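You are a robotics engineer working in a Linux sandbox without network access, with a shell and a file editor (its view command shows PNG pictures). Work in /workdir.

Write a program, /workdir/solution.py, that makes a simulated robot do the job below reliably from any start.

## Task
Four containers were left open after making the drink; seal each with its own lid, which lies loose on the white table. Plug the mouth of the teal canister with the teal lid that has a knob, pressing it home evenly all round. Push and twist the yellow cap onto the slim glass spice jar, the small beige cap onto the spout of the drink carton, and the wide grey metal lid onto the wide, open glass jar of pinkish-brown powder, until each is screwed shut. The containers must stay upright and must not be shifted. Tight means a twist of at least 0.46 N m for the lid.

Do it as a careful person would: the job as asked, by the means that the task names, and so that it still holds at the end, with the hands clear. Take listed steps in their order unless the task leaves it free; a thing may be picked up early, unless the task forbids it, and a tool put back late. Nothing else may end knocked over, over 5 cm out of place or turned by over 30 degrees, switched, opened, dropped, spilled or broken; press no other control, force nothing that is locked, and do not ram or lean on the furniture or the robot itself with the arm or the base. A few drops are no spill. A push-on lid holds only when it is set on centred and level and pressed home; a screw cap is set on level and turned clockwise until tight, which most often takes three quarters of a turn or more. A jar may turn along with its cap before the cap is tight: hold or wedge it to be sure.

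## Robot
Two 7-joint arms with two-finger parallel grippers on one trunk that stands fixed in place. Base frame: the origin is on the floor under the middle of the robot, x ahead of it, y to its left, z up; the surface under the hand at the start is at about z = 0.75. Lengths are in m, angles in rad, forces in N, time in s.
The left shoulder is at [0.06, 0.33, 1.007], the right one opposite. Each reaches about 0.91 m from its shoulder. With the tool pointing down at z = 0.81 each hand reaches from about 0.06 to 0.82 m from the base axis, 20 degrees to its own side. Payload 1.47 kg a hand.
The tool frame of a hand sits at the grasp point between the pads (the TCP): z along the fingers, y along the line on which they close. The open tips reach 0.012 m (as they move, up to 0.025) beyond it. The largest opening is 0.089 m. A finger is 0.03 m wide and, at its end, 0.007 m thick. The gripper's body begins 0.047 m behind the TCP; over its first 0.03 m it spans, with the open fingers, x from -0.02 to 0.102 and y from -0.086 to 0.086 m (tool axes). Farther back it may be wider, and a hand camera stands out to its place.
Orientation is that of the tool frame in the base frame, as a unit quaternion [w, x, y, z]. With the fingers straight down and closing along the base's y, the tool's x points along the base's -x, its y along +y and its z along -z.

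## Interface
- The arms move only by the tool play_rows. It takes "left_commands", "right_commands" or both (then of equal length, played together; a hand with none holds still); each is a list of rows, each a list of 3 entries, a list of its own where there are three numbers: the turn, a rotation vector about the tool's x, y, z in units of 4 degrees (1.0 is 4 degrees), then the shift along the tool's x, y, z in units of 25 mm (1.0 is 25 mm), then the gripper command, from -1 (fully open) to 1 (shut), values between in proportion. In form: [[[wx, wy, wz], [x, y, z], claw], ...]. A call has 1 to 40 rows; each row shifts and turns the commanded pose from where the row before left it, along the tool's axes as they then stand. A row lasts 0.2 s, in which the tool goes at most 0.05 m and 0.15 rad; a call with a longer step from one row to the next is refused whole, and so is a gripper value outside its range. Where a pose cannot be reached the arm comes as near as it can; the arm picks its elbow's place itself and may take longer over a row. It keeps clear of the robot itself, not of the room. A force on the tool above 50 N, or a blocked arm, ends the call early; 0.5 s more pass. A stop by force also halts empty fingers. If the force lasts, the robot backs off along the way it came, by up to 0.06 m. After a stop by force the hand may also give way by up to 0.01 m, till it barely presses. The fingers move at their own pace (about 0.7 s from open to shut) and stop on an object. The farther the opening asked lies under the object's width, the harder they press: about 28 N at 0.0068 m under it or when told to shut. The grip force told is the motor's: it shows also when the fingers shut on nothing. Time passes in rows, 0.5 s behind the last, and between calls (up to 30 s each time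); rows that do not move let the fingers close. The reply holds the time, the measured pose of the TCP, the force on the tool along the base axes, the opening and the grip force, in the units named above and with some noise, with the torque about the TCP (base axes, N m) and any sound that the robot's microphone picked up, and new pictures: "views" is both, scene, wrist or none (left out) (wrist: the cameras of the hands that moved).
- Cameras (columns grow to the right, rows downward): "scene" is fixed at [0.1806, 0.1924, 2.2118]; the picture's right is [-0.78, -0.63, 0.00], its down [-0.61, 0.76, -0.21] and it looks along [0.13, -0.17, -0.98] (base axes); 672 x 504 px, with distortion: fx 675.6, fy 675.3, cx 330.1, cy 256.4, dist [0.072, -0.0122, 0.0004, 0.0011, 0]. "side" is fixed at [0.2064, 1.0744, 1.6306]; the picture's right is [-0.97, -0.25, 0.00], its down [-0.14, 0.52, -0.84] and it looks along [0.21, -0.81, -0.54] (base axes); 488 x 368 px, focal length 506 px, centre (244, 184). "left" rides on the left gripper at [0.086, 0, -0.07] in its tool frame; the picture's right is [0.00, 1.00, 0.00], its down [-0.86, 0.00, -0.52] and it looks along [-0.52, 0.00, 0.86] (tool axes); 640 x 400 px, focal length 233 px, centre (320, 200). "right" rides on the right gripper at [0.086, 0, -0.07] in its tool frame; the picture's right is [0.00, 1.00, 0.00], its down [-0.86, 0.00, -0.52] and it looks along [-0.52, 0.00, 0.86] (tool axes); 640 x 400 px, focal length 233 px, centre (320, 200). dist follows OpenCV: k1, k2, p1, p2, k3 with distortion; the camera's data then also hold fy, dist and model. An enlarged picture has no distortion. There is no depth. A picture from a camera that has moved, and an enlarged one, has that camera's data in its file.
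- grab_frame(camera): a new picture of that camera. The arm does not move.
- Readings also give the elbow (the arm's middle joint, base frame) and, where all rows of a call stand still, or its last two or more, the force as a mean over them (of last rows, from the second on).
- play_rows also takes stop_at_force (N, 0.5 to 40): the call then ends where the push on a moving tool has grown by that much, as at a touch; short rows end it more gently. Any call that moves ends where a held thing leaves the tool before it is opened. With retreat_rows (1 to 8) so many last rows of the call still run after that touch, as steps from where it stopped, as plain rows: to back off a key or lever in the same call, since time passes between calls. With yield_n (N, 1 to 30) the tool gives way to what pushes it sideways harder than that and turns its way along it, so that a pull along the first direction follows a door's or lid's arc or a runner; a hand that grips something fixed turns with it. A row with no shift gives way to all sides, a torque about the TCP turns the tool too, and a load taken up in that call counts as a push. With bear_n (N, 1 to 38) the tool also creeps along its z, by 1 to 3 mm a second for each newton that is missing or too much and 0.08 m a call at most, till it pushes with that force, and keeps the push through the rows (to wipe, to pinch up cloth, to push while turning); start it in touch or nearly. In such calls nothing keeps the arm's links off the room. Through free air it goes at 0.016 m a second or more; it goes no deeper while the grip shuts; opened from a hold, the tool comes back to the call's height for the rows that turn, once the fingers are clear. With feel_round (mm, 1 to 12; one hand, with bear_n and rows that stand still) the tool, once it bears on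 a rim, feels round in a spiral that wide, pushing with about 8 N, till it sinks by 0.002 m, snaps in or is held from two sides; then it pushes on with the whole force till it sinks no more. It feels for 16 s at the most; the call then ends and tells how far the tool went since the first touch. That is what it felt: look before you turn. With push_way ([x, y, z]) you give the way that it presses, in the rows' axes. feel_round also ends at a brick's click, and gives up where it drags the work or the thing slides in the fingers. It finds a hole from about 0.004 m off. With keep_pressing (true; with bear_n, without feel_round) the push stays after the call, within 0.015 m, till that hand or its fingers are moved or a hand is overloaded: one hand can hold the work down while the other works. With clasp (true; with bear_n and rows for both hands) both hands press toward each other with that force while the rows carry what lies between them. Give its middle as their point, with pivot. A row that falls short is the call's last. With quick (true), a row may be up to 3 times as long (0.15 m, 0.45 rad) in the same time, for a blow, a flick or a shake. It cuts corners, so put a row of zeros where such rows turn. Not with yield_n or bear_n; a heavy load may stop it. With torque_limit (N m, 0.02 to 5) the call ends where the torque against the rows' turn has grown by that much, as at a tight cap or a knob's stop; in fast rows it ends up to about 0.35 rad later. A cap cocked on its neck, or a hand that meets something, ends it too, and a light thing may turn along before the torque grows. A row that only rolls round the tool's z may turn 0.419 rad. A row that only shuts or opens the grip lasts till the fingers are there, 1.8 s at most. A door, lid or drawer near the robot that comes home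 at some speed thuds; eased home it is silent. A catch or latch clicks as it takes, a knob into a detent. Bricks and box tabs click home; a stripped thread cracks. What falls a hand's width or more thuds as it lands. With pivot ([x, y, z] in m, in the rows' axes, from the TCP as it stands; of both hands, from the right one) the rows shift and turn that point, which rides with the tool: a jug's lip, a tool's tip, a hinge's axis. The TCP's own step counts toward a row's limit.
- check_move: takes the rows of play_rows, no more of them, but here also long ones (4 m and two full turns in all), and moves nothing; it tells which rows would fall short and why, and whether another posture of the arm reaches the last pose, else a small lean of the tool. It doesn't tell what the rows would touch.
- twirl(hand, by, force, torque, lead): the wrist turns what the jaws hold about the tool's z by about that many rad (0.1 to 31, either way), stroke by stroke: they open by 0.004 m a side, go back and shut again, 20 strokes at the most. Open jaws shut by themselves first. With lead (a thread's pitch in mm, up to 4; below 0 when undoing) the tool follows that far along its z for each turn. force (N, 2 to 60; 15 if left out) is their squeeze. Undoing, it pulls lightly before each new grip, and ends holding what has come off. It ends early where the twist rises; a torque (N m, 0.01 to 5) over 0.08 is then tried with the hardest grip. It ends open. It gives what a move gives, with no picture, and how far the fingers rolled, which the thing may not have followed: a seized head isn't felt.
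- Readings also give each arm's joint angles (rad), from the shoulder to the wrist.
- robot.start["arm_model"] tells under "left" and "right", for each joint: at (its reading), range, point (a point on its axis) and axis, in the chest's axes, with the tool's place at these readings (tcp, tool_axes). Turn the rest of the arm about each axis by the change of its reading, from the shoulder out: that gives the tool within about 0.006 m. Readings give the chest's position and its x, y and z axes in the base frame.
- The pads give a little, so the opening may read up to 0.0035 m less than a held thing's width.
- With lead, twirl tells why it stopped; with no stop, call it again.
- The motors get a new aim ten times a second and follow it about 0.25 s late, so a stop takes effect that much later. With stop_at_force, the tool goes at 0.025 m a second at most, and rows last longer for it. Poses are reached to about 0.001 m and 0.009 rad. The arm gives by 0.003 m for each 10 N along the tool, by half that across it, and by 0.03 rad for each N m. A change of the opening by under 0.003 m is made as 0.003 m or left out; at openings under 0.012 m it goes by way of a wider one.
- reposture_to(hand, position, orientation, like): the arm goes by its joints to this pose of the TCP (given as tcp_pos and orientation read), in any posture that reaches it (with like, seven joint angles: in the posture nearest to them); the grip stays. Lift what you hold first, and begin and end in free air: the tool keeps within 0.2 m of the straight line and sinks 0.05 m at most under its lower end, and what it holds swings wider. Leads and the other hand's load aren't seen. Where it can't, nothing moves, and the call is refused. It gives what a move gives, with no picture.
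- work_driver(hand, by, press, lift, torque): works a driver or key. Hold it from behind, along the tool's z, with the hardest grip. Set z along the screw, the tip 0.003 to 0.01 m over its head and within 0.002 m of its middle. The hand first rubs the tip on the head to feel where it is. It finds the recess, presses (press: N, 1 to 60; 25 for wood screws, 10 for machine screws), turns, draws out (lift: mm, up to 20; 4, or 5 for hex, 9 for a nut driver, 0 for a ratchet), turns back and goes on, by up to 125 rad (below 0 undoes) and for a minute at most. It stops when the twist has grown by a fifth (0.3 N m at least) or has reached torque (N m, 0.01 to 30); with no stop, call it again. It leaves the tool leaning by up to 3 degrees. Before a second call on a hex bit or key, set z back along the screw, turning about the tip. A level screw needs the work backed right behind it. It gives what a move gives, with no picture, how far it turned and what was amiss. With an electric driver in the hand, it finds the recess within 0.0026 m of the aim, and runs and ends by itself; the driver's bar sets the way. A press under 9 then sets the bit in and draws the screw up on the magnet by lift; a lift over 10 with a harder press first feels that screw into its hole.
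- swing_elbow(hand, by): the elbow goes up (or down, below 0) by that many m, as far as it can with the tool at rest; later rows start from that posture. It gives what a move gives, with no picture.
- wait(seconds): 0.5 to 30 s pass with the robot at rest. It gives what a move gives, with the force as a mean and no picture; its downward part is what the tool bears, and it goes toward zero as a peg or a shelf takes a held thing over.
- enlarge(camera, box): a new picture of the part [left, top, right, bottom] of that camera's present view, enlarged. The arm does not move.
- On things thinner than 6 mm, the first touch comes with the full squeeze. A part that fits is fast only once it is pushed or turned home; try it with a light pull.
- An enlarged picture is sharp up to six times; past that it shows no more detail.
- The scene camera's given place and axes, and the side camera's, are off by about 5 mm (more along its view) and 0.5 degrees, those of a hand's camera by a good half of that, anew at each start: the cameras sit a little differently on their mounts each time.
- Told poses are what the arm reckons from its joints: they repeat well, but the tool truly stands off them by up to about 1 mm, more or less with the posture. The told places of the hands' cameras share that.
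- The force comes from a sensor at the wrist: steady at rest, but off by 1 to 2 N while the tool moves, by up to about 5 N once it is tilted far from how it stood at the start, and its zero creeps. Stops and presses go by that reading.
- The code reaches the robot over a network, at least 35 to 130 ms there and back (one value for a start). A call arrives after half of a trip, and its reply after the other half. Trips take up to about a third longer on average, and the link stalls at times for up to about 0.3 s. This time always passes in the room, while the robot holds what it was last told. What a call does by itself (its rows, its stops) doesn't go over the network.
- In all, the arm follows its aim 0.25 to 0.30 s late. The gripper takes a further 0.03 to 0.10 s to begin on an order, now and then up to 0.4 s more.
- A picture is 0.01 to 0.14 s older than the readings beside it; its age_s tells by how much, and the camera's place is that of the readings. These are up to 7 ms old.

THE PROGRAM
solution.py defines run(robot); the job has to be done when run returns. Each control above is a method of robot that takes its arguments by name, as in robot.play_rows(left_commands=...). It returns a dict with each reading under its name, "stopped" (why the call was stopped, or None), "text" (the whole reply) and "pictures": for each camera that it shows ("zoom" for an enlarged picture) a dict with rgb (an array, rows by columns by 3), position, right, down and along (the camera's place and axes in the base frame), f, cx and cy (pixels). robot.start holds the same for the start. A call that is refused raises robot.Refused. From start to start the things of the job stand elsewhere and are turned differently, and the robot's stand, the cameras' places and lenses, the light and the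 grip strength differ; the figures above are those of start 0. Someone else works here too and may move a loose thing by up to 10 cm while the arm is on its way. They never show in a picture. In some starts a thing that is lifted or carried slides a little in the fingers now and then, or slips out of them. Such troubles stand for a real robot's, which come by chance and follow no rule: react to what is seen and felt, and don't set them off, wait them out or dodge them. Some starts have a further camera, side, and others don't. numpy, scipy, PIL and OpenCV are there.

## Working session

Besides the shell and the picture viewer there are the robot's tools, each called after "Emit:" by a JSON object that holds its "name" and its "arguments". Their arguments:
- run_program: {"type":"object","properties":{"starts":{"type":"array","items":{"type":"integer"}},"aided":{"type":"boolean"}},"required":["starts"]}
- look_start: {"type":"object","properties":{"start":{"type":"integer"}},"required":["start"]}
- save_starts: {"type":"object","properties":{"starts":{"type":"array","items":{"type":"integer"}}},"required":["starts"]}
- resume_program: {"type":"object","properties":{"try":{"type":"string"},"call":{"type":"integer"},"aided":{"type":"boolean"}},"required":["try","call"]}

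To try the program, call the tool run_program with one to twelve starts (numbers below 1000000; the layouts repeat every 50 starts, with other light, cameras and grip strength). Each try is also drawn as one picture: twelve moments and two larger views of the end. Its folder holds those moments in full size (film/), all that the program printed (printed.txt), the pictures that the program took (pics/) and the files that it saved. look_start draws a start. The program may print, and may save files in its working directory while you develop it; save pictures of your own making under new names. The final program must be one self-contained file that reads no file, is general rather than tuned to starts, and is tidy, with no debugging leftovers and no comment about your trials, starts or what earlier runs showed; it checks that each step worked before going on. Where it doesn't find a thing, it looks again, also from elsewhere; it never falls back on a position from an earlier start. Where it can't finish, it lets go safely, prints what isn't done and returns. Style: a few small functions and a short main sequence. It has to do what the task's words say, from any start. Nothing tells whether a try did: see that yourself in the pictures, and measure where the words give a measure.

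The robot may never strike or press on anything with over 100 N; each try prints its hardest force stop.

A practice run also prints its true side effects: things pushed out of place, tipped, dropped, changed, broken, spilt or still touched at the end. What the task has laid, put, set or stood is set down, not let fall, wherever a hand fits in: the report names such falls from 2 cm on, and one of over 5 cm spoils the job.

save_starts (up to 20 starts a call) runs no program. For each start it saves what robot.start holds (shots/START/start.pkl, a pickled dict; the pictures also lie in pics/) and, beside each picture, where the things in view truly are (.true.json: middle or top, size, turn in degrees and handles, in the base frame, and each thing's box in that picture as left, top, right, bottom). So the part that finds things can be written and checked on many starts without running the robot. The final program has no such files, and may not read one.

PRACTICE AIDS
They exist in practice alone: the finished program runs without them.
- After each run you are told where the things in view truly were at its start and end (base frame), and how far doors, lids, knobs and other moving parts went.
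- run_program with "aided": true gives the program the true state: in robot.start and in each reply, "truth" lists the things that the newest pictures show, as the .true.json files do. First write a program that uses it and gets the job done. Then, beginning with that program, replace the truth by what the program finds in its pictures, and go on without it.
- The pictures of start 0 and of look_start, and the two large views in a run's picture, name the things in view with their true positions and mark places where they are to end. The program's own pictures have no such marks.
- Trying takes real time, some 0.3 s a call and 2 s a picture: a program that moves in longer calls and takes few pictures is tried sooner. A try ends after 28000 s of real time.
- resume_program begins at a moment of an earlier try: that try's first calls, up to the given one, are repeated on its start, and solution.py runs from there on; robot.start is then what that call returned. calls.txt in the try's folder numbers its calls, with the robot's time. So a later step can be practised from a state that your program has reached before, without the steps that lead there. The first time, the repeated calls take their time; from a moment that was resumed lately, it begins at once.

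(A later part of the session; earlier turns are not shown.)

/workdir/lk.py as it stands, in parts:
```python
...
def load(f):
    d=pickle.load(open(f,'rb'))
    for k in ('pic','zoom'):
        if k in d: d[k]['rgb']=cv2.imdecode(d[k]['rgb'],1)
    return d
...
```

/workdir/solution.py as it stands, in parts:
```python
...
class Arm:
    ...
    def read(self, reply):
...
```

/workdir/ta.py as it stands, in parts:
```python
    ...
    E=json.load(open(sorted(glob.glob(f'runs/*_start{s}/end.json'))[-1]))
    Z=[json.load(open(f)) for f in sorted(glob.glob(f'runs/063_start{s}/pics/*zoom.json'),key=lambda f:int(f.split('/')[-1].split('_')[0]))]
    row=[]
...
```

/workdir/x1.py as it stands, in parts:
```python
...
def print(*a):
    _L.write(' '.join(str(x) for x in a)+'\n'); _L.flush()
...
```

Emit:
{"name": "resume_program", "arguments": {"try": "074_start49", "call": 364, "aided": true}}

```text
start 49: the program ran to its end; ended at 626 s after 8 calls; force stops 1, the hardest at 50 N; side effects: none; picture: runs/079_start49/film.png
truly, at the start (base frame, m): canister middle [0.366, -0.061, 0.817], turned 11.0 degrees; spice jar middle [0.644, 0.165, 0.8], turned 51.0 degrees; almond drink carton middle [0.363, -0.297, 0.851], turned -91.0 degrees; carob jar middle [0.822, 0.243, 0.801], turned -112.0 degrees; lid middle [0.447, -0.28, 0.755], turned -90.0 degrees
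truly, at the end (base frame, m): canister middle [0.366, -0.06, 0.817], turned 11.0 degrees; spice jar middle [0.645, 0.166, 0.8], turned 36.0 degrees; almond drink carton middle [0.364, -0.298, 0.851], turned -96.0 degrees; carob jar middle [0.819, 0.244, 0.801], turned -151.0 degrees; lid middle [0.364, -0.298, 0.951], turned -6.0 degrees; lid middle [0.366, -0.06, 0.893], turned -33.0 degrees; coaster middle [0.612, -0.385, 0.753], turned -78.0 degrees
truly, parts that move: syrup bottle flip lid turns from 0 (shut) to 150 (open) degrees: -0 at the start, -0 to -0 on the way, -0 at the end; kitchen scale tare button slides from 0 (shut) to 2 (open) mm: -0 at the start, -0 to -0 on the way, -0 at the end
```

```bash
cd /workdir && cp old/final1.py solution.py && cmp solution.py old/final1.py && echo restored
```

```text
restored
```

```bash
cd /workdir
python - <<'E'
s=open('ta.py').read()
i=s.index('T={'); j=s.index('LID=')
s=s[:i]+"T={45:((.468,.27),-21,96,-91),46:((.482,.22),-94,109,68),47:((.5,.309),-127,158,89),48:((.4,.22),159,-63,8),49:((.517,.22),51,-91,-112)}\n"+s[j:]
s=s.replace('063_start','074_start')
open('ta2.py','w').write(s)
E
python ta2.py; python ta.py; echo; sed -n '/^def press/,$p' solution.py | head -330
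```

```text
45 39 teal z0.893 t0 | yellow 258 z0.845 t0 [9] | beige 270 z0.951 t0 [20] | grey 263 z0.849 t0 [33]
46 40 teal z0.893 t0 | yellow 255 z0.845 t0 [9] | beige 268 z0.951 t0 [21] | grey 258 z0.849 t0 [34]
47 39 teal z0.894 t0 | yellow 259 z0.845 t0 [9] | beige 269 z0.951 t0 [21] | grey 257 z0.849 t0 [33]
48 41 teal z0.893 t0 | yellow 261 z0.845 t0 [11] | beige 270 z0.951 t0 [22] | grey 257 z0.849 t0 [35]
49 40 teal z0.893 t0 | yellow 257 z0.845 t0 [9] | beige 272 z0.951 t0 [21] | grey 258 z0.849 t0 [34]
35 44 teal z0.893 t0 | yellow 255 z0.845 t0 [11] | beige 269 z0.951 t0 [24] | grey 262 z0.849 t0 [37]
36 40 teal z0.893 t0 | yellow 261 z0.845 t0 [9] | beige 268 z0.951 t0 [21] | grey 257 z0.849 t0 [33]
37 42 teal z0.893 t0 | yellow 256 z0.845 t0 [11] | beige 265 z0.951 t0 [23] | grey 255 z0.849 t0 [36]
38 42 teal z0.893 t0 | yellow 258 z0.845 t0 [10] | beige 271 z0.951 t0 [22] | grey 257 z0.849 t0 [36]
39 40 teal z0.893 t0 | yellow 252 z0.845 t0 [11] | beige 270 z0.951 t0 [21] | grey 258 z0.849 t0 [34]
40 58 teal z0.894 t0 | yellow 259 z0.845 t0 [11] | beige 271 z0.951 t0 [31] | grey 253 z0.849 t0 [44]
41 42 teal z0.893 t0 | yellow 256 z0.845 t0 [10] | beige 276 z0.951 t0 [22] | grey 256 z0.849 t0 [36]
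42 44 teal z0.894 t0 | yellow 256 z0.845 t0 [11] | beige 270 z0.951 t0 [23] | grey 257 z0.849 t0 [37]
43 41 teal z0.894 t0 | yellow 255 z0.845 t0 [9] | beige 270 z0.951 t0 [20] | grey 254 z0.849 t0 [33]
44 43 teal z0.893 t0 | yellow 262 z0.845 t0 [10] | beige 270 z0.951 t0 [22] | grey 256 z0.849 t0 [36]

def press_routes(arms, job, things):
    """Ways for a level hand to lay the knuckles of its fingers across a lid that is on its container, best first."""
    lid, found = job.lid, []
    others = [thing for thing in things if thing not in (lid, job.container)]
    for arm in arms:
        routes = []
        for yaw in np.radians(np.arange(-90, 91, 5)):
            axes = tool(yaw, 1.55)
            pose = lid.at(lid.height) + axes @ [.017, 0, .014], axes
            routes.append(Route(arm, yaw, 0, way_out(arm, pose, .03, tool(yaw, .5))))
        found += feasible(routes, lid.grip - .023, others, [lid], (.15, .3))
    return sorted(found, key=lambda route: -route.score)


def hold_routes(arm, container, things):
    """Ways for a hand that lies nearly level to take a container by its sides; a box is taken by its near end."""
    if container.length:
        options = product(container.yaw + np.array([0, np.pi]), (.7, .9, 1.1, 1.3, 1.5), (0, np.pi), (0, .03, .05))
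    else:
        options = product(np.radians(np.arange(-140, 141, 10)), (.95, 1.1, 1.25, 1.4), (0,), (-.012, 0, .012))
    routes, short = [], max(reach(container.grip) - .008, container.length - .012)
    for yaw, lean, spin, higher in options:
        axes = tool(yaw, lean) @ rot(UP * spin)
        place = container.at(container.grip_height + higher) - short * axes[:, 2] * LEVEL
        routes.append(Route(arm, yaw, lean, way_out(arm, (place, axes), .03, tool(yaw, lean / 2))))
    return feasible(routes, min(OPEN, container.grip + .025), things, [container])


def plan_teamwork(arms, job, things):
    """Routes for one hand to hold the container and for the other to twist its lid, or None."""
    best, best_score = None, -np.inf
    for (holder, twister), strokes in product((arms, arms[::-1]), ((.2, .4, .6), (.2,))):
        holds = hold_routes(holder, job.container, things)
        twists = holds and lid_routes(twister, job.lid, job.lid.place, LEANS + (1.1, 1.25, 1.4), things,
                                      [job.container, job.lid], strokes)
        if not twists:
            continue
        ways = np.array([twist.joints[[0, 1, 2, 6, 10, -1]] for twist in twists])
        centres, radii = twister.model.bulk(ways.reshape(-1, 7), job.lid.grip + .018)
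        forearm = np.arange(len(radii)) >= len(Model.HAND)
        berth = .015 * (forearm[:, None] | forearm)     # the robot keeps farther from its forearms
        for hold in holds[::len(holds) // 150 + 1]:
            (held,), sizes = holder.model.bulk(hold.joints[:1], job.container.grip)
            gaps = np.linalg.norm(centres[:, :, None] - held, axis=3) - radii[:, None] - sizes
            least, room = ((gaps - part * berth).reshape(len(twists), -1).min(1) for part in (1, 2))
            scores = hold.score + np.array([twist.score for twist in twists]) + np.minimum(room / .02, 1) - (room < .006)
            scores[least < .004] = -np.inf
            if scores.max() > best_score:
                best, best_score = (hold, twists[scores.argmax()]), scores.max()
    return best


class Arm:
    """One arm: its latest readings, the pose it is told to hold, and its basic moves."""

    def __init__(self, robot, name):
        self.robot, self.name, self.model = robot, name, Model(robot.start, name)
        self.claw, self.gripping, self.snapped = -1.0, False, False
        self.route, self.zero = None, np.zeros((2, 3))
        self.barred = []        # poses that it turned out not to reach
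        self.read(robot.start)
        self.aim = self.pose

    def read(self, reply):
        w, x, y, z = reply[self.name + "_orientation"]
        self.pose = np.array(reply[self.name + "_tcp_pos"]), Rotation.from_quat([x, y, z, w]).as_matrix()
        self.joints = np.array(reply[self.name + "_joint angles"])
        self.width, self.squeeze = reply[self.name + "_gripper_width"], reply[self.name + "_grip_force"]
        self.load = np.array([reply[self.name + "_wrist_force"], reply[self.name + "_ft_torque"]])
        self.stopped = reply.get("stopped")
        for line in reply.get("text", "").splitlines():
            if line.startswith("heard:") and ("snap" in line or "pop" in line):
                self.snapped = line.rfind("snap") > line.rfind("pop")

    def follow(self, poses, **options):
        """Plays the poses, one to a row; tells whether the call ran to its end."""
        for first in range(0, len(poses), 40):
            rows, (place, axes) = [], self.aim
            for pose in poses[first:first + 40]:
                turn, shift = rotvec(axes.T @ pose[1]) / np.radians(4), (pose[0] - place) @ axes / .025
                rows.append([turn.tolist(), shift.tolist(), self.claw])
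                place, axes = pose
            self.read(self.robot.play_rows(**{self.name + "_commands": rows}, **options))
            self.aim = self.pose if self.stopped else (place, axes)
            if self.stopped:
                return False
        return True

    def move(self, *poses, step=.04):
        """Through free air, by straight lines."""
        way = [pose for start, end in zip((self.aim,) + poses, poses) for pose in between(start, end, step)]
        if not self.follow(way) or np.linalg.norm(self.pose[0] - poses[-1][0]) > .012:
            self.aim, self.barred = self.pose, self.barred + list(poses) * (not self.stopped)
            raise Trouble(f"the {self.name} hand did not get where it was sent ({self.stopped})")

    def settle(self, pose):
        """Moves, and makes good what the arm falls short by."""
        self.move(pose)
        for _ in range(2):
            if np.linalg.norm(self.pose[0] - pose[0]) > .0006 or np.linalg.norm(self.pose[1] - pose[1]) > .008:
                self.aim = self.pose
                self.move(pose)

    def feel(self, pose, force=3.0, step=.004):
        """Moves until something is touched; tells how far the hand is then from the pose."""
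        self.follow(between(self.aim, pose, step), stop_at_force=force)
        return np.linalg.norm(self.pose[0] - pose[0])

    def jaws(self, width):
        self.claw, self.gripping = float(np.clip(1 - 2 * width / OPEN, -1, 1)), False
        self.follow([self.aim])

    def grip(self, thing):
        self.jaws(thing.grip - .005 if thing.frail else 0)
        self.gripping = True
        self.check_grip(thing)

    def holds(self, thing):
        return self.gripping and self.squeeze > 2 and abs(self.width + .001 - thing.grip) < .004

    def check_grip(self, thing):
        if not self.holds(thing):
            raise Trouble(f"the {thing.name} is not between the fingers")

    def release(self):
        """Stops pushing, and opens the jaws if they were told to grip."""
        self.relax()
        if self.gripping:
            self.jaws(self.width + .018)

    def tare(self):
        """Takes the present load, at rest, as zero; it holds only until the hand turns."""
        self.follow([self.aim] * 3)
        self.zero = self.load

    def felt(self, point, load=None):
        """Force on the hand and torque about a point over the zero, now or from an earlier reading."""
        force, torque = (self.load if load is None else load) - self.zero
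        return force, torque + np.cross(self.pose[0] - point, force)

    def strained(self, pose, point, force, torque=(0, 0, 0)):
        """What the yielding arm must be told so that it stays at the pose under this load at the point."""
        (joints,), _ = self.model.solve(pose[0], pose[1][None], self.joints[None], 6)
        give = self.model.give(joints) @ np.r_[force, torque + np.cross(point - pose[0], force)]
        return pose[0] - give[:3], rot(-give[3:]) @ pose[1]

    def relax(self):
        """Stops pushing and stays where the hand is."""
        self.follow(between(self.aim, self.pose, .005))

    def reposture(self, pose, joints):
        """By the joints to a pose; tells whether the arm found a way."""
        x, y, z, w = Rotation.from_matrix(pose[1]).as_quat()
        try:
            self.read(self.robot.reposture_to(hand=self.name, position=pose[0].tolist(),
                                              orientation=[w, x, y, z], like=joints.tolist()))
        except self.robot.Refused:
            return False
        self.aim = self.pose
        if self.stopped:
            raise Trouble(f"the {self.name} arm was stopped on its way ({self.stopped})")
        return True

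    def travel(self, pose, joints):
        """From one pose at travel height to another; if need be by way of an upright upper arm, where it unwinds."""
        if self.reposture(pose, joints):
            return
        first, _, third, _, roll, bend, spin = self.joints
        heading = np.angle(np.exp(1j * (first + third)))
        for step in ([first, 0, third, 1.3, roll, bend, spin], [heading, 0, 0, 1.3, roll, bend, spin],
                     [heading, 0, 0, 1.3, 0, 1.5, 0]):
            (place,), (axes,) = self.model.chain(np.array([step]))[:2]
            self.reposture((place, axes), np.array(step))
        if not self.reposture(pose, joints):
            self.barred.append(pose)
            raise Trouble(f"the {self.name} arm finds no way")

    def visit(self, place, yaw, lean):
        """Goes to a pose at travel height in the plain posture."""
        self.leave()
        pose = np.array(place), tool(yaw, lean)
        self.travel(pose, self.model.solve(pose[0], pose[1][None], self.model.seeds(pose[0])[:1], 30)[0][0])

    def park(self):
        self.visit([.3, self.model.side * .47, 1.17], self.model.side * .4, 0)

    def enter(self, route, width=None):
        """Goes in along a route as far as the pose that looks at the work, with the jaws set to a width if one is given."""
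        self.leave()
        if width:
            self.jaws(width)
        self.travel(route.poses[-1], route.joints[-1])
        self.route = route
        self.move(route.poses[-2])
        place, axes = route.poses[0]
        if clearance(*self.model.bulk(self.model.solve(place, axes[None], self.joints[None], 20)[0], self.width)) < 0:
            self.barred.append(route.poses[0])
            raise Trouble(f"the {self.name} arm has taken a posture in which it would lean on the table")

    def leave(self):
        """Straight up, and back out along the route by which it came."""
        if self.route:
            _, over, look, entry = self.route.poses
            lifted = shifted(self.pose, UP * max(0, over[0][2] - self.pose[0][2]))
            self.route, self.aim = None, self.pose
            self.move(lifted, over, look, entry)


# Parts of a circle, in degrees from the side that faces the camera.
FRONT, NEAR, FLANKS, FAR, ROUND = (0, 45), (0, 90), (60, 120), (90, 180), (0, 180)
# Edges that a thing shows: radius, height over its foot, and part.
RIMS = {
    "teal lid": [(.0546, .013, NEAR), (.0542, .0155, FAR), (.0108, .0375, NEAR), (.0104, .0408, FAR)],
    "yellow cap": [(.0196, 0, NEAR), (.0188, .0153, FAR)],
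    "beige cap": [(.0138, 0, NEAR), (.012, .0098, FAR)],
    "grey lid": [(.0308, 0, NEAR), (.0298, .015, ROUND)],
    "canister": [(.052, .135, ROUND)],
    "spice jar": [(.0163, .0995, FAR), (.0132, .1, NEAR), (.0126, .0823, FAR), (.021, .07, FLANKS)],
    "carton": [(.009, .2035, ROUND), (.0158, .1932, ROUND)],
    "wide jar": [(.0306, .086, ROUND), (.0272, .0883, NEAR), (.0274, .0852, FAR), (.0276, .101, ROUND)],
}
# Arcs of known hue (log red / green, log blue / green): first a thing's own colour, then what lies round it.
WHITE, TAN = (0, 0), (.1, -.19)
HUES = {
    "teal lid": [(.035, .022, ROUND, (-.5, 0)), (.003, .044, ROUND, (.25, -.37))],
    "yellow cap": [(.011, .018, ROUND, (.21, -1.13)), (.032, 0, ROUND, WHITE)],
    "beige cap": [(.006, .011, ROUND, TAN), (.026, 0, ROUND, WHITE)],
    "grey lid": [(.018, .015, ROUND, (.03, -.08)), (.045, 0, ROUND, WHITE)],
    "canister": [(.053, .04, FRONT, (-.4, 0)), (.04, .135, ROUND, (-.07, -.04))],
    "spice jar": [(.008, .078, ROUND, (.33, -.28)), (.03, .07, FLANKS, WHITE), (.024, .1, FAR, WHITE)],
    "carton": [(.024, .192, ROUND, TAN), (.0125, .194, ROUND, (.02, -.04))],
    "wide jar": [(.02, .035, ROUND, (.24, -.14)), (.028, .01, NEAR, (.22, -.12)), (.045, .04, FLANKS, WHITE)],
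}
# Inner edges of a lid that lies upside down, and how clearly they must show in all.
HOLLOWS = {
    "yellow cap": ([(.0155, .002, FAR)], .18),
    "beige cap": ([(.0095, .002, FAR)], .3),
    "grey lid": ([(.0265, .002, FAR), (.028, .015, ROUND)], .46),
}
# Edges of a finger in tool axes, with y from its pad.
FINGER = np.array([[[.015, .0015, .012], [.015, .0055, .012]], [[.011, 0, .012], [-.011, 0, .012]],
                   [[-.015, 0, .007], [-.015, 0, -.015]], [[.015, .007, .009], [.015, .007, -.002]]])


class View:
    """A picture and its camera; tells what is seen at points of the room."""

    def __init__(self, picture, offset=0.0, blur=1.2):
        self.place = picture["position"] + offset
        self.axes = np.array([picture["right"], picture["down"], picture["along"]])
        self.focus, self.centre = picture["f"], np.array([picture["cx"], picture["cy"]]) - .5
        image = cv2.GaussianBlur(picture["rgb"].astype(np.float32), (0, 0), blur)
        self.colours = image / np.percentile(image + 1, 75, axis=(0, 1)).astype(np.float32)
        across, down = (cv2.Sobel(self.colours, -1, *way, scale=blur / 8) for way in ((1, 0), (0, 1)))
        self.slopes = np.dstack([(a * b).sum(2) for a, b in ((across, across), (across, down), (down, down))])

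    def pixels(self, points):
        local = (points - self.place) @ self.axes.T
        return self.centre + self.focus * local[..., :2] / np.maximum(local[..., 2:], .001)

    def sample(self, layer, pixels):
        """A layer's values at the pixels; NaN outside the picture."""
        flat = pixels.reshape(-1, 2).astype(np.float32)
        sheet = np.resize(flat, (len(flat) // 1000 + 1, 1000, 2))
        values = cv2.remap(layer, sheet, None, cv2.INTER_LINEAR, borderValue=(np.nan,) * 3)
        return values.reshape(-1, 3)[:len(flat)].reshape(pixels.shape[:-1] + (3,))

    def edge(self, points, tangents):
        """How clearly an edge runs through each point along its tangent, up to 1."""
        pixels = self.pixels(points)
        along = self.pixels(points + .0005 * tangents) - pixels
        u, v = np.moveaxis(along / (np.linalg.norm(along, axis=-1, keepdims=True) + 1e-9), -1, 0)
        uu, uv, vv = np.moveaxis(self.sample(self.slopes, pixels), -1, 0)
        crossing = np.sqrt(np.abs(v * v * uu - 2 * u * v * uv + u * u * vv))
        running = np.sqrt(np.abs(u * u * uu + 2 * u * v * uv + v * v * vv))
        return np.nan_to_num((crossing - running) / (crossing + .06))

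    def arc(self, feet, radius, height, part, count):
        """Points and tangents, from each foot, of a level circle's part as this camera faces it."""
        angles = (np.arange(count) + .5) * 360 / count - 180
        toward = self.place - feet
        angles = np.radians(angles[(abs(angles) > part[0]) & (abs(angles) < part[1])]) + np.arctan2(toward[:, 1:2], toward[:, :1])
        outward = np.stack([np.cos(angles), np.sin(angles), 0 * angles], -1)
        return radius * outward + height * UP, np.cross(UP, outward)

    def rims(self, feet, rims, count=72):
        """How well the rims of a thing show if it stands at each of the feet."""
        arcs = [self.arc(feet, *rim, count) for rim in rims]
        points, tangents = (np.concatenate(parts, 1) for parts in zip(*arcs))
        return self.edge(feet[:, None] + points, tangents).mean(1)

    def hue(self, feet, radius, height, part, hue):
        """How well the colour on an arc matches a hue, up to 1."""
        points = feet[:, None] + self.arc(feet, radius, height, part, 8)[0]
        colours = np.log(self.sample(self.colours, self.pixels(points)) + .03)
        miss = np.linalg.norm(colours[..., ::2] - colours[..., 1:2] - hue, axis=-1) / (.025 + .28 * np.hypot(*hue))
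        return np.nan_to_num(np.exp(-miss ** 2 / 2)).mean(1)


def best_fit(score, spans, steps):
    """The values within plus and minus the spans that score highest, and that score; a grid, then finer ones."""
    best, steps = np.zeros(len(spans)), np.array(steps, float)
    counts = np.ceil(np.array(spans) / steps)
    for _ in range(5):
        grid = best + steps * np.array(list(product(*(np.arange(-count, count + 1) for count in counts))))
        scores = np.concatenate([score(part) for part in np.array_split(grid, len(grid) // 2000 + 1)])
        best, steps, counts = grid[scores.argmax()], steps / 2, np.minimum(counts, 3)
    return best, scores.max()


def lines(*ends):
    """Points and tangents along straight lines, each given by its two ends."""
    points = np.vstack([np.linspace(start, end, 10) for start, end in ends])
    ways = np.repeat([np.subtract(end, start) for start, end in ends], 10, 0)
    return points, ways / np.linalg.norm(ways, axis=1, keepdims=True)


class Eyes:
    """Finds things with the hand cameras."""
    GRID = np.moveaxis(np.mgrid[.15:1.05:.003, -.55:.55:.003], 0, -1)

    def __init__(self, robot, arms):
        self.robot, self.asides = robot, cycle((.2, .08, .32))
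        self.mounts = {arm: (View(robot.start["pictures"][arm.name]), arm.pose) for arm in arms}
        self.offsets = {arm: (np.zeros(3), 0) for arm in arms}      # where each camera really sits, and how surely

    def view(self, arm, point, radius):
        """An enlarged view of what lies round a point."""
        mount, (place, axes) = self.mounts[arm]
        point = place + axes @ ((point - arm.pose[0]) @ arm.pose[1])
```

```bash
cd /workdir && awk '{print}' runs/063_start40/calls.txt | sed -n '1,5p'; grep -n -v -E "play_rows" runs/063_start40/calls.txt | cut -c1-80 | awk 'NR>20' | tr '\n' ';' | cut -c1-6000
```

```text
1 0.9 s play_rows
2 4.9 s reposture_to
3 4.9 s enlarge
4 5.5 s grab_frame
5 7.2 s reposture_to
63:63 94.2 s reposture_to;65:65 95.8 s enlarge;67:67 98.2 s enlarge;69:69 101.5 s enlarge;71:71 103.6 s enlarge;79:79 113.5 s enlarge;94:94 134.1 s enlarge;106:106 148.8 s enlarge;118:118 162.7 s enlarge;129:129 176.1 s enlarge;140:140 189.3 s enlarge;151:151 202.1 s enlarge;162:162 215.3 s enlarge;173:173 228.0 s enlarge;183:183 239.8 s enlarge;194:194 253.3 s enlarge;205:205 265.9 s enlarge;216:216 278.4 s enlarge;219:219 284.8 s reposture_to;221:221 291.6 s reposture_to;223:223 293.6 s enlarge;230:230 306.3 s reposture_to;232:232 308.8 s enlarge;234:234 310.9 s enlarge;244:244 323.1 s enlarge;257:257 341.9 s reposture_to;261:261 350.0 s reposture_to;263:263 356.8 s reposture_to;265:265 357.8 s enlarge;267:267 361.6 s enlarge;269:269 363.3 s enlarge;277:277 373.8 s enlarge;304:304 409.9 s enlarge;315:315 426.5 s enlarge;326:326 443.1 s enlarge;337:337 455.2 s enlarge;338:338 455.4 s enlarge;341:341 460.8 s reposture_to;343:343 480.4 s reposture_to;345:345 482.0 s enlarge;352:352 492.8 s reposture_to;354:354 494.6 s enlarge;356:356 496.1 s enlarge;370:370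 516.2 s reposture_to;374:374 523.7 s reposture_to;376:376 529.0 s reposture_to;378:378 530.9 s enlarge;380:380 532.5 s enlarge;382:382 535.6 s enlarge;384:384 537.1 s enlarge;392:392 546.8 s enlarge;406:406 565.9 s enlarge;417:417 580.4 s enlarge;427:427 593.9 s enlarge;438:438 608.4 s enlarge;449:449 623.3 s enlarge;460:460 639.2 s enlarge;471:471 654.9 s enlarge;481:481 669.0 s enlarge;492:492 683.9 s enlarge;503:503 699.2 s enlarge;514:514 713.6 s enlarge;523:523 726.3 s enlarge;526:526 733.2 s reposture_to;528:528 737.9 s reposture_to;588:588 837.3 s reposture_to;
```

```bash
cd /workdir && ls runs | grep ^032; sed -n '/^def run/,$p' runs/$(ls runs | grep ^032 | head -1)/solution.py; cat runs/$(ls runs | grep ^032 | head -1)/printed.txt | tail -30; python - <<'E'
import json
for f in ('runs/069_start40/end.json','runs/072_start43/end.json'):
    E=json.load(open(f)); print(f)
    for k,v in E.items(): print('  ',k,v['centre'],v.get('yaw'),v['size'])
E
```

```text
032_start0
032_start15
032_start17
032_start21
032_start25
032_start29
032_start34
032_start5
032_start7
032_start9
def run(robot):
    robot=Spy(robot); arms=[Arm(robot,'left'),Arm(robot,'right')]; eyes=Eyes(robot)
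    jobs=make_jobs(); things=[t for j in jobs for t in (j.lid,j.container)]
    for a in arms:
        a.visit([.5,.2*a.model.side,1.22],-.25*a.model.side,.45); o=robot.grab_frame(camera=a.name)
        for box in ([150,0,330,230],[330,0,510,230],[0,0,200,250],[440,0,640,250]):
            if not all(t.name in TRUTH for t in things): robot.enlarge(camera=a.name,box=box)
        a.park()
    offs={'yellow cap':(0,0),'beige cap':(-.07,-.5),'grey lid':(.08,.09),'teal lid':(.15,-.18)}
    log('known',list(TRUTH)); o=[np.array(TRUTH[n]['centre'][:2])-b for n,b in offs.items() if n in TRUTH][0]
    for n,b in offs.items(): TRUTH.setdefault(n,dict(centre=list(o+b)+[0],yaw=0,tilt=0))
    for t in things: eyes.put(t)
    for j in jobs:
        if ONLY and j.lid.name not in ONLY: continue
        for attempt in range(2):
            try: log('JOB',j.lid.name,seal(arms,j,things,eyes)); break
            except Trouble as e:
                log('TROUBLE',e)
                if 'moved' not in str(e): return
                for a in arms: a.park()
            except Exception: log(traceback.format_exc()); return
def flat_routes(arm,job,things):
    routes=[]
    for yaw in np.radians(np.arange(-90,91,5)):
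        axes=tool(yaw,1.55); place=job.lid.at(job.lid.height+.017)+axes[:,2]*.014
        routes.append(Route(arm,yaw,0,way_out(arm,(place,axes),.04)))
    return feasible(routes,.04,things,[job.container,job.lid],(.15,.3))
def seal(arms,job,things,eyes):
    pick, put = plan_carry(arms, job, things)
    arm, lid = pick.arm, job.lid; robot=arm.robot
    def st(a=arm): robot.grab_frame(camera=a.name); return tstate('wide jar','grey lid')
    set_on(put, job, pick_up(pick, lid, eyes), eyes)
    twist(put, job, 15, .15, 8, 3)
    route=flat_routes(arm,job,things)[0]; log(rname(route)); arm.enter(route); arm.jaws(.038); arm.settle(route.poses[1]); R=rot(UP*route.yaw)
    log('give',arm.model.give(arm.joints)[2,2])
    for peak in (30,47.5,47.5):
        st(); eyes.put(lid); axes=tool(route.yaw,1.55); pose=lid.at(lid.height+.017)+axes[:,2]*.014,axes
        arm.settle(shifted(pose,UP*.005)); arm.tare()
        arm.feel(shifted(pose,UP*-.01),step=.002); d=arm.pose[0]-pose[0]; top=lid.at(lid.height)
        pose=arm.pose; extra=np.zeros((2,3))
        def aim(N,a,tq=0): return arm.strained(turned(pose,top,a),top,UP*N+rot(-UP*a)@extra[0],rot(-UP*a)@extra[1]+UP*tq)
        steady=float(min(peak,.029/arm.model.give(arm.joints)[2,2],44))
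        for N in (14,steady,steady):
            P=aim(N,0); o=arm.follow(between(arm.aim,P,.005,.03)+[P]*3); f,t=arm.felt(top)
            h=R[:,0]; extra+=np.array([UP*N-f,-(t@h)*h])
        log(peak,'touch',d,f@R,t@R)
        way=[aim(N,0) for N in np.linspace(steady,peak,4)[1:]]*(peak>steady)+[aim(peak,a) for a in np.linspace(0,.2,11)]+[aim(N,.2) for N in np.linspace(peak,steady,4)[1:]]*(peak>steady)
        o=arm.follow(way); f,t=arm.felt(top)
        log('   ->',o,'rot',rotvec(arm.pose[1]@pose[1].T)@R,f@R,t@R)
        arm.relax(); arm.follow(between(arm.aim,shifted(arm.pose,UP*.006),.005)); log('   ',st())
    eyes.put(lid); eyes.put(job.container); arm.park()
    team=plan_teamwork(arms,job,things)
    if not team: return
    hold,turn=team; holder,arm,container=hold.arm,turn.arm,job.container
    holder.enter(hold); holder.jaws(container.grip + .025); holder.settle(hold.poses[1]); holder.feel(hold.poses[0]); grasp(holder, container)
    arm.enter(turn); arm.jaws(lid.grip + .018); arm.settle(turn.poses[1]); st(arm); eyes.put(lid)
    pose = grip_pose(turn, lid, lid.at(.001)); arm.settle(shifted(pose, UP * .025)); arm.feel(pose); arm.tare(); grasp(arm, lid)
    pose=arm.pose; top=lid.at(lid.height)
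    for a in np.arange(0,.18,.01):
        arm.follow([turned(pose,top,a)]); f,t=arm.felt(top); log('%.3f %.4f'%(a,-rotvec(arm.pose[1]@pose[1].T)[2]),f,t,st(arm))
        if t[2]>.75: break
    arm.relax(); arm.jaws(.08); holder.jaws(.089)
ONLY=['grey lid']
runs/069_start40/end.json
   canister [0.485, 0.117, 0.817] 74.0 [0.106, 0.106, 0.135]
   spice jar [0.639, -0.039, 0.8] -117.0 [0.043, 0.043, 0.1]
   almond drink carton [0.538, -0.124, 0.851] 10.0 [0.09, 0.061, 0.203]
   carob jar [0.911, 0.145, 0.801] -49.0 [0.072, 0.072, 0.103]
   teal [0.486, 0.118, 0.894] -119.0 [0.112, 0.112, 0.044]
   yellow [0.639, -0.039, 0.845] 44.0 [0.039, 0.039, 0.018]
   beige [0.538, -0.124, 0.951] -59.0 [0.027, 0.027, 0.011]
   grey [0.911, 0.145, 0.849] -19.0 [0.061, 0.061, 0.015]
runs/072_start43/end.json
   canister [0.35, 0.029, 0.817] 43.0 [0.106, 0.106, 0.135]
   spice jar [0.36, 0.172, 0.8] 98.0 [0.043, 0.043, 0.1]
   almond drink carton [0.588, -0.194, 0.851] -153.0 [0.09, 0.061, 0.203]
   carob jar [0.896, 0.373, 0.801] 81.0 [0.072, 0.072, 0.103]
   yellow [0.36, 0.172, 0.845] -39.0 [0.039, 0.039, 0.018]
   teal [0.35, 0.029, 0.894] 56.0 [0.112, 0.112, 0.044]
   grey [0.896, 0.373, 0.849] -94.0 [0.061, 0.061, 0.015]
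   beige [0.588, -0.194, 0.951] -59.0 [0.027, 0.027, 0.011]
   coaster [0.624, -0.335, 0.753] -78.0 [0.1, 0.1, 0.006]
```

```bash
cd /workdir && sed -n '790,1123p' solution.py
```

```text
    arm.settle(shifted(pose, UP * .025))
    if arm.feel(pose) > .003:
        arm.barred.append(pose)
        raise Trouble(f"the hand met something on its way down to the {thing.name}")
    arm.grip(thing)


def take(route, lid, eyes):
    """Looks at a lid from where the hand is and from close by, and grips it; gives the place of its foot in the hand."""
    arm = route.arm
    eyes.locate(arm, lid)
    arm.move(shifted(grip_pose(route, lid), UP * .04))
    eyes.locate(arm, lid)
    grasp(arm, lid, grip_pose(route, lid))
    return (lid.place - arm.pose[0]) @ arm.pose[1]


def set_on(route, job, foot, eyes):
    """Lowers the held lid level onto its container, and tries all round until it sinks over the rim."""
    arm, lid, container, axes = route.arm, job.lid, job.container, route.poses[0][1]
    depth = container.height - job.seat

    def held_at(shift):
        return container.at(job.seat) + shift - axes @ foot, axes

    def probe(offset, margin=0.0):
        """How far over its seat the lid comes to rest when it is lowered with an offset."""
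        arm.settle(held_at(offset + UP * (depth + .004 + margin)))
        arm.feel(held_at(offset - UP * (.007 + margin)), 4.0, .002)
        arm.check_grip(lid)
        if not arm.stopped:
            container.missed.append(container.place)
            raise Trouble(f"there is no {container.name} under the {lid.name}")
        return arm.pose[0][2] - held_at(0)[0][2]

    for count, side in ((7, 1), (len(SEARCH), -1)):
        arm.move(held_at(UP * (depth + .025)))
        foot, sight = eyes.in_hand(arm, lid, foot)
        if job.screwed:     # off centre it is sure to rest on the rim, which tells how high it sits in the fingers
            foot = foot - sight * (probe(.008 * side * np.cross(axes[:, 1], UP), .006) - depth)
        for offset in SEARCH[:count]:
            if probe(offset) < .002 + depth * .45:
                container.place[:2] = (arm.pose[0] + arm.pose[1] @ foot)[:2]
                lid.place, job.placed = container.at(job.seat), True
                return
    raise Trouble(f"the {lid.name} does not go onto the {container.name}")


def set_down(arm, lid, pose):
    """Lowers a held lid to a pose, or as far as it goes, and lets go with the fingers still close beside it."""
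    arm.move(shifted(pose, UP * .02))
    arm.feel(shifted(pose, UP * -.003), step=.002)
    arm.relax()
    arm.jaws(lid.grip + .008)


def move_lid(arms, lid, spot, things, eyes):
    """Carries a lid low over the table to another spot."""
    pick = plan_carry(arms, Job(lid, replace(lid, place=spot), 0, False), things)
    arm, (over, above) = pick.arm, pick.poses[2:4]
    arm.enter(pick.trunk, lid.grip + .018)
    arm.move(over, above)
    take(pick, lid, eyes)
    arm.move(above, over)
    set_down(arm, lid, pick.trunk.poses[0])
    lid.place = spot
    clear_hands(arms)


def turn_over(arms, lid, things, eyes):
    """Stands a lid that lies upside down on its edge, takes it anew and lays it down the right way up."""
    clear_hands(arms)
    spot, route = plan_flip(arms, lid, things)
    move_lid(arms, lid, spot, things, eyes)
    arm = route.arm
    arm.enter(route.trunk, lid.grip + .018)
    arm.move(route.trunk.poses[1])
    eyes.locate(arm, lid)
    forth, rise = grip_pose(route.trunk, lid), UP * (lid.radius - lid.height / 2)
    back = shifted(grip_pose(route, lid), tool(route.yaw, 0)[:, 0] * max(0, .0185 - lid.radius))    # a small cap must jut out

    def on_edge(pose, way):
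        return shifted(turned(pose, lid.at(lid.height / 2), way * np.pi / 2, pose[1][:, 1]), rise)

    for pick, put in ((back, on_edge(back, 1)), (on_edge(forth, -1), forth)):
        arm.move(shifted(arm.pose, UP * .012), shifted(pick, UP * .015))
        arm.feel(pick, step=.002)
        arm.grip(lid)
        arm.move(shifted(arm.pose, rise + UP * .012), shifted(put, rise + UP * .012))
        set_down(arm, lid, put)


def carry(arms, job, things, eyes):
    """Finds the container's mouth, fetches the lid and sets it on; where that fails the lid is laid back."""
    pick, lid = plan_carry(arms, job, things), job.lid
    put, arm, (over, above) = pick.trunk, pick.arm, pick.poses[2:4]
    arm.enter(put, lid.grip + .018)
    if lid.place[2] == TABLE:       # else it lies on the mouth
        eyes.locate(arm, job.container)
        if put.lean > .3:       # from close by a leaning camera errs on the mouth as it will on the lid
            arm.move(shifted(put.poses[0], UP * .03))
            eyes.locate(arm, job.container)
    job.origin = job.container.at(0)
    arm.move(over, above)
    foot = take(pick, lid, eyes)
    if lid.upside_down and job.tries > 1:
        turn_over(arms, lid, things, eyes)
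        raise Trouble(f"the {lid.name} had fallen upside down")
    try:
        arm.move(above, over)
        set_on(put, job, foot, eyes)
    except Trouble:
        if arm.holds(lid):
            arm.move(shifted(arm.pose, UP * (over[0][2] - arm.pose[0][2])), above, shifted(grip_pose(pick, lid), UP * .025))
        raise
    return put


def regrip(arms, job, things, eyes):
    """Takes hold again of a lid that is already on its container."""
    routes = [route for arm in arms for route in
              lid_routes(arm, job.lid, job.lid.place, LEANS, things, [job.container, job.lid], STROKES)]
    if not routes:
        raise Trouble(f"no arm has room to reach the {job.lid.name}")
    route = max(routes, key=lambda option: option.score)
    route.arm.enter(route, job.lid.grip + .018)
    take(route, job.lid, eyes)
    return route


def twist(route, job, force, most, eyes):
    """Pushes on the gripped lid and turns it stroke by stroke until it is tight, or has been turned by most rad in all.

    Ends with open jaws, and tells whether it is tight.
    """
    arm, lid, torque, goal = route.arm, job.lid, 0.0, TIGHT + .07
    aside = (arm.pose[0] - grip_pose(route, lid)[0]) * LEVEL
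    while True:
        arm.tare()
        start, centre, angle = arm.pose, lid.at(lid.height), 0.0
        way = between(arm.aim, arm.strained(start, centre, UP * force), .005)
        while angle < route.stroke - .03 and job.turned < most - .01 and torque < goal:
            careful = np.clip((goal + .05 - torque) / 1.8, .09, .27)
            step = min(max(careful, RUN_DOWN - job.turned), route.stroke - angle)
            way += [arm.strained(turned(start, centre, part), centre, UP * force)
                    for part in np.linspace(angle, angle + step, int(step / .08) + 2)[1:]]
            if not arm.follow(way + way[-1:] * 3):
                raise Trouble(f"the twist on the {lid.name} was stopped ({arm.stopped})")
            angle, job.turned, torque, way = angle + step, job.turned + step, arm.felt(centre)[1][2], []
        load = arm.load
        arm.relax()
        arm.jaws(lid.grip + .014)
        arm.tare()
        torque = arm.felt(centre, load)[1][2]
        if job.turned >= most - .01 or torque > TIGHT + .03:
            return torque > TIGHT + .03
        arm.move(*[turned(start, centre, part) for part in np.linspace(angle, 0, int(angle / .139) + 2)])
        eyes.locate(arm, lid, .003 * max(0, 1 - job.turned / RUN_DOWN))
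        arm.settle(shifted(grip_pose(route, lid), aside))
        arm.grip(lid)
        if force and np.linalg.norm(job.crept()) > .002:        # a container that is not held must not wander off
            arm.move(shifted(arm.aim, -job.crept()))
            lid.place = lid.place - job.crept()


def find_seated(arm, job, eyes):
    """Backs off from a lid that is on its container and checks where the two stand."""
    arm.move(shifted(arm.pose, UP * .05))
    eyes.locate(arm, job.lid)
    job.container.place = job.lid.at(-job.seat)
    if job.container.length:
        eyes.find_yaw(arm, job.container)


def touch(arm, pose):
    """Comes down on something that should be felt at the pose; gives how much higher it is."""
    arm.settle(shifted(pose, UP * .008))
    arm.tare()
    if arm.feel(shifted(pose, UP * -.007), step=.002) < .002:
        raise Trouble("there is nothing under the hand")
    return arm.pose[0][2] - pose[0][2]


def press(arm, point, limit, angle=0.0, shift=np.zeros(3)):
    """Presses straight down at a point, for a moment until the sensor reads the limit, and turns and shifts meanwhile.

    The arm yields sideways too, so its aim is corrected at a lower force first, until the push is plumb and even.
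    Gives the twist at the peak, reckoned from what is felt after it; None if the arm was stopped.
    """
    pose, extra = arm.pose, np.zeros((2, 3))
    heading = np.cross(pose[1][:, 1], UP)
    peak = np.sqrt(limit ** 2 - np.sum(arm.zero[0, :2] ** 2)) - arm.zero[0, 2]
    steady = min(.028 / arm.model.give(arm.joints)[2, 2], 34)

    def play(forces, parts):
        way = []
        for force, part in zip(forces, parts):
            push, roll = extra @ rot(UP * angle * part)
            way.append(shifted(arm.strained(turned(pose, point, angle * part), point, UP * force + push, roll), shift * part))
        return arm.follow(between(arm.aim, way[0], .005) + way[1:] + way[-1:] * 3)

    for force in (14, steady, steady):
        if not play([force], [0]):
            raise Trouble(f"the push was stopped ({arm.stopped})")
        felt, torque = arm.felt(point)
        extra += [UP * force - felt, -(torque @ heading) * heading]
    if abs(torque @ heading) > .015 * steady or felt[2] < .7 * steady:
        raise Trouble("the hand does not bear evenly")
    rows = np.arange(24)
    whole = play(np.interp(rows, [0, 3, 14, 19], [steady, peak, peak, steady]), np.interp(rows, [3, 14, 23], [0, .7, 1]))
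    load = arm.load
    arm.relax()
    arm.move(shifted(arm.pose, UP * .008))
    arm.tare()
    felt, torque = arm.felt(point, load)
    return torque[2] * peak / felt[2] if whole else None


def press_home(route, job, eyes):
    """Presses on the knob of a push-on lid with shut fingers; tells whether the lid is then right down."""
    arm, lid = route.arm, job.lid
    arm.release()
    find_seated(arm, job, eyes)
    arm.jaws(0)
    pose = tips_at(lid.at(lid.height), route.yaw, route.lean, 0, False)
    touch(arm, pose)
    press(arm, lid.at(lid.height), 43)
    return touch(arm, pose) < (.0035 if arm.snapped else .001)


def tighten_held(arms, job, things, eyes):
    """One hand holds the container while the other twists the lid."""
    team = plan_teamwork(arms, job, things)
    if not team:
        return None
    (hold, turn), lid, container = team, job.lid, job.container
    hold.arm.enter(hold, container.grip + .025)
    eyes.locate(hold.arm, lid)
    grasp(hold.arm, container, shifted(hold.poses[0], lid.at(-job.seat) - container.place))
    turn.arm.enter(turn, lid.grip + .018)
    take(turn, lid, eyes)
    return twist(turn, job, 0, job.turned + 6.5, eyes)


def tighten_pressed(arms, job, things, eyes):
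    """Pins a jar to the table with a level hand on its lid, and twists."""
    routes, lid, limit = press_routes(arms, job, things), job.lid, 47
    if not routes:
        return None
    route, arm = routes[0], routes[0].arm
    arm.enter(route, lid.grip - .023)
    arm.move(route.poses[1])
    planned, tight = lid.place, False
    for _ in range(round(1.8 / route.stroke)):
        touch(arm, shifted(route.poses[0], lid.place - planned))
        held = (lid.place - arm.pose[0]) @ arm.pose[1]
        steer = rot(UP * -.8) @ -job.crept()        # a jar that spins on the table goes to the left of where it is steered
        torque = press(arm, lid.at(lid.height), limit, route.stroke, steer)
        lid.place = lid.place + (arm.pose[0] + arm.pose[1] @ held - lid.place) * LEVEL
        if torque is None:      # the arm pushes harder than reckoned
            limit -= 2
        elif tight:     # that was one more twist to make sure
            break
        else:
            tight = torque > .75 * TIGHT        # the jar creeps round a little before the twist is read
    return tight


def tighten_gripped(arms, job, things, eyes):
    """Pins a carton to the table by its gripped cap, and twists."""
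    return twist(regrip(arms, job, things, eyes), job, 22, job.turned + 1.1, eyes)


def clear_hands(arms):
    """Lets go and takes the hands away, the higher one first."""
    for arm in sorted(arms, key=lambda each: -each.pose[0][2]):
        for _ in range(3 * bool(arm.route)):
            try:
                arm.release()
                arm.park()
                break
            except Trouble:
                arm.follow(between(arm.pose, shifted(arm.pose, UP * .05)))


def seal(arms, job, things, eyes):
    """One try at one container; tells whether it is shut."""
    route = (regrip if job.placed else carry)(arms, job, things, eyes)
    if not job.screwed:
        return press_home(route, job, eyes)
    twist(route, job, 15, RUN_DOWN, eyes)
    find_seated(route.arm, job, eyes)
    ways = [tighten_held, tighten_gripped if job.container.length else tighten_pressed]
    if (job.container.radius > .035) != (job.tries > 4):    # the table's friction holds a wide jar, or is the last resort
        ways.reverse()
    clear_hands(arms)
    for way in ways:
        tight = way(arms, job, things, eyes)
        if tight is not None:
            return tight
    raise Trouble(f"the hands have no room to tighten the {job.lid.name}")


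def attempt(arms, job, jobs, eyes, look_first):
    """One try at a job, which ends with the hands clear; tells whether trying again could help."""
    try:
        if look_first:
            eyes.survey(arms, [each for each in jobs if each is job or not each.placed])
        for thing in (job.lid, job.container):
            if not thing.seen:
                raise Trouble(f"the {thing.name} is not to be seen")
        things = [thing for each in jobs for thing in (each.lid, each.container) if thing.place is not None]
        job.done = seal(arms, job, things, eyes)
        job.fault = f"the {job.lid.name} is on, but did not prove to be {'tight' if job.screwed else 'home'}"
        again = not (job.done or job.screwed)
    except (Trouble, eyes.robot.Refused) as trouble:
        job.fault, again = str(trouble), True
        for arm in arms:
            if arm.holds(job.lid) and not job.placed:       # it is set down before the fingers open
                arm.feel(shifted(arm.pose, UP * (TABLE - arm.pose[0][2])))
    clear_hands(arms)
    return again


def run(robot):
    arms, jobs = [Arm(robot, "left"), Arm(robot, "right")], make_jobs()
    eyes, look_first = Eyes(robot, arms), True
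    for job in jobs:
        for job.tries in range(1, 9):
            look_first = attempt(arms, job, jobs, eyes, look_first)
            if not look_first:
                break
    for job in jobs:
        print(f"{job.container.name}: " + ("sealed" if job.done else f"not done: {job.fault}"))
```

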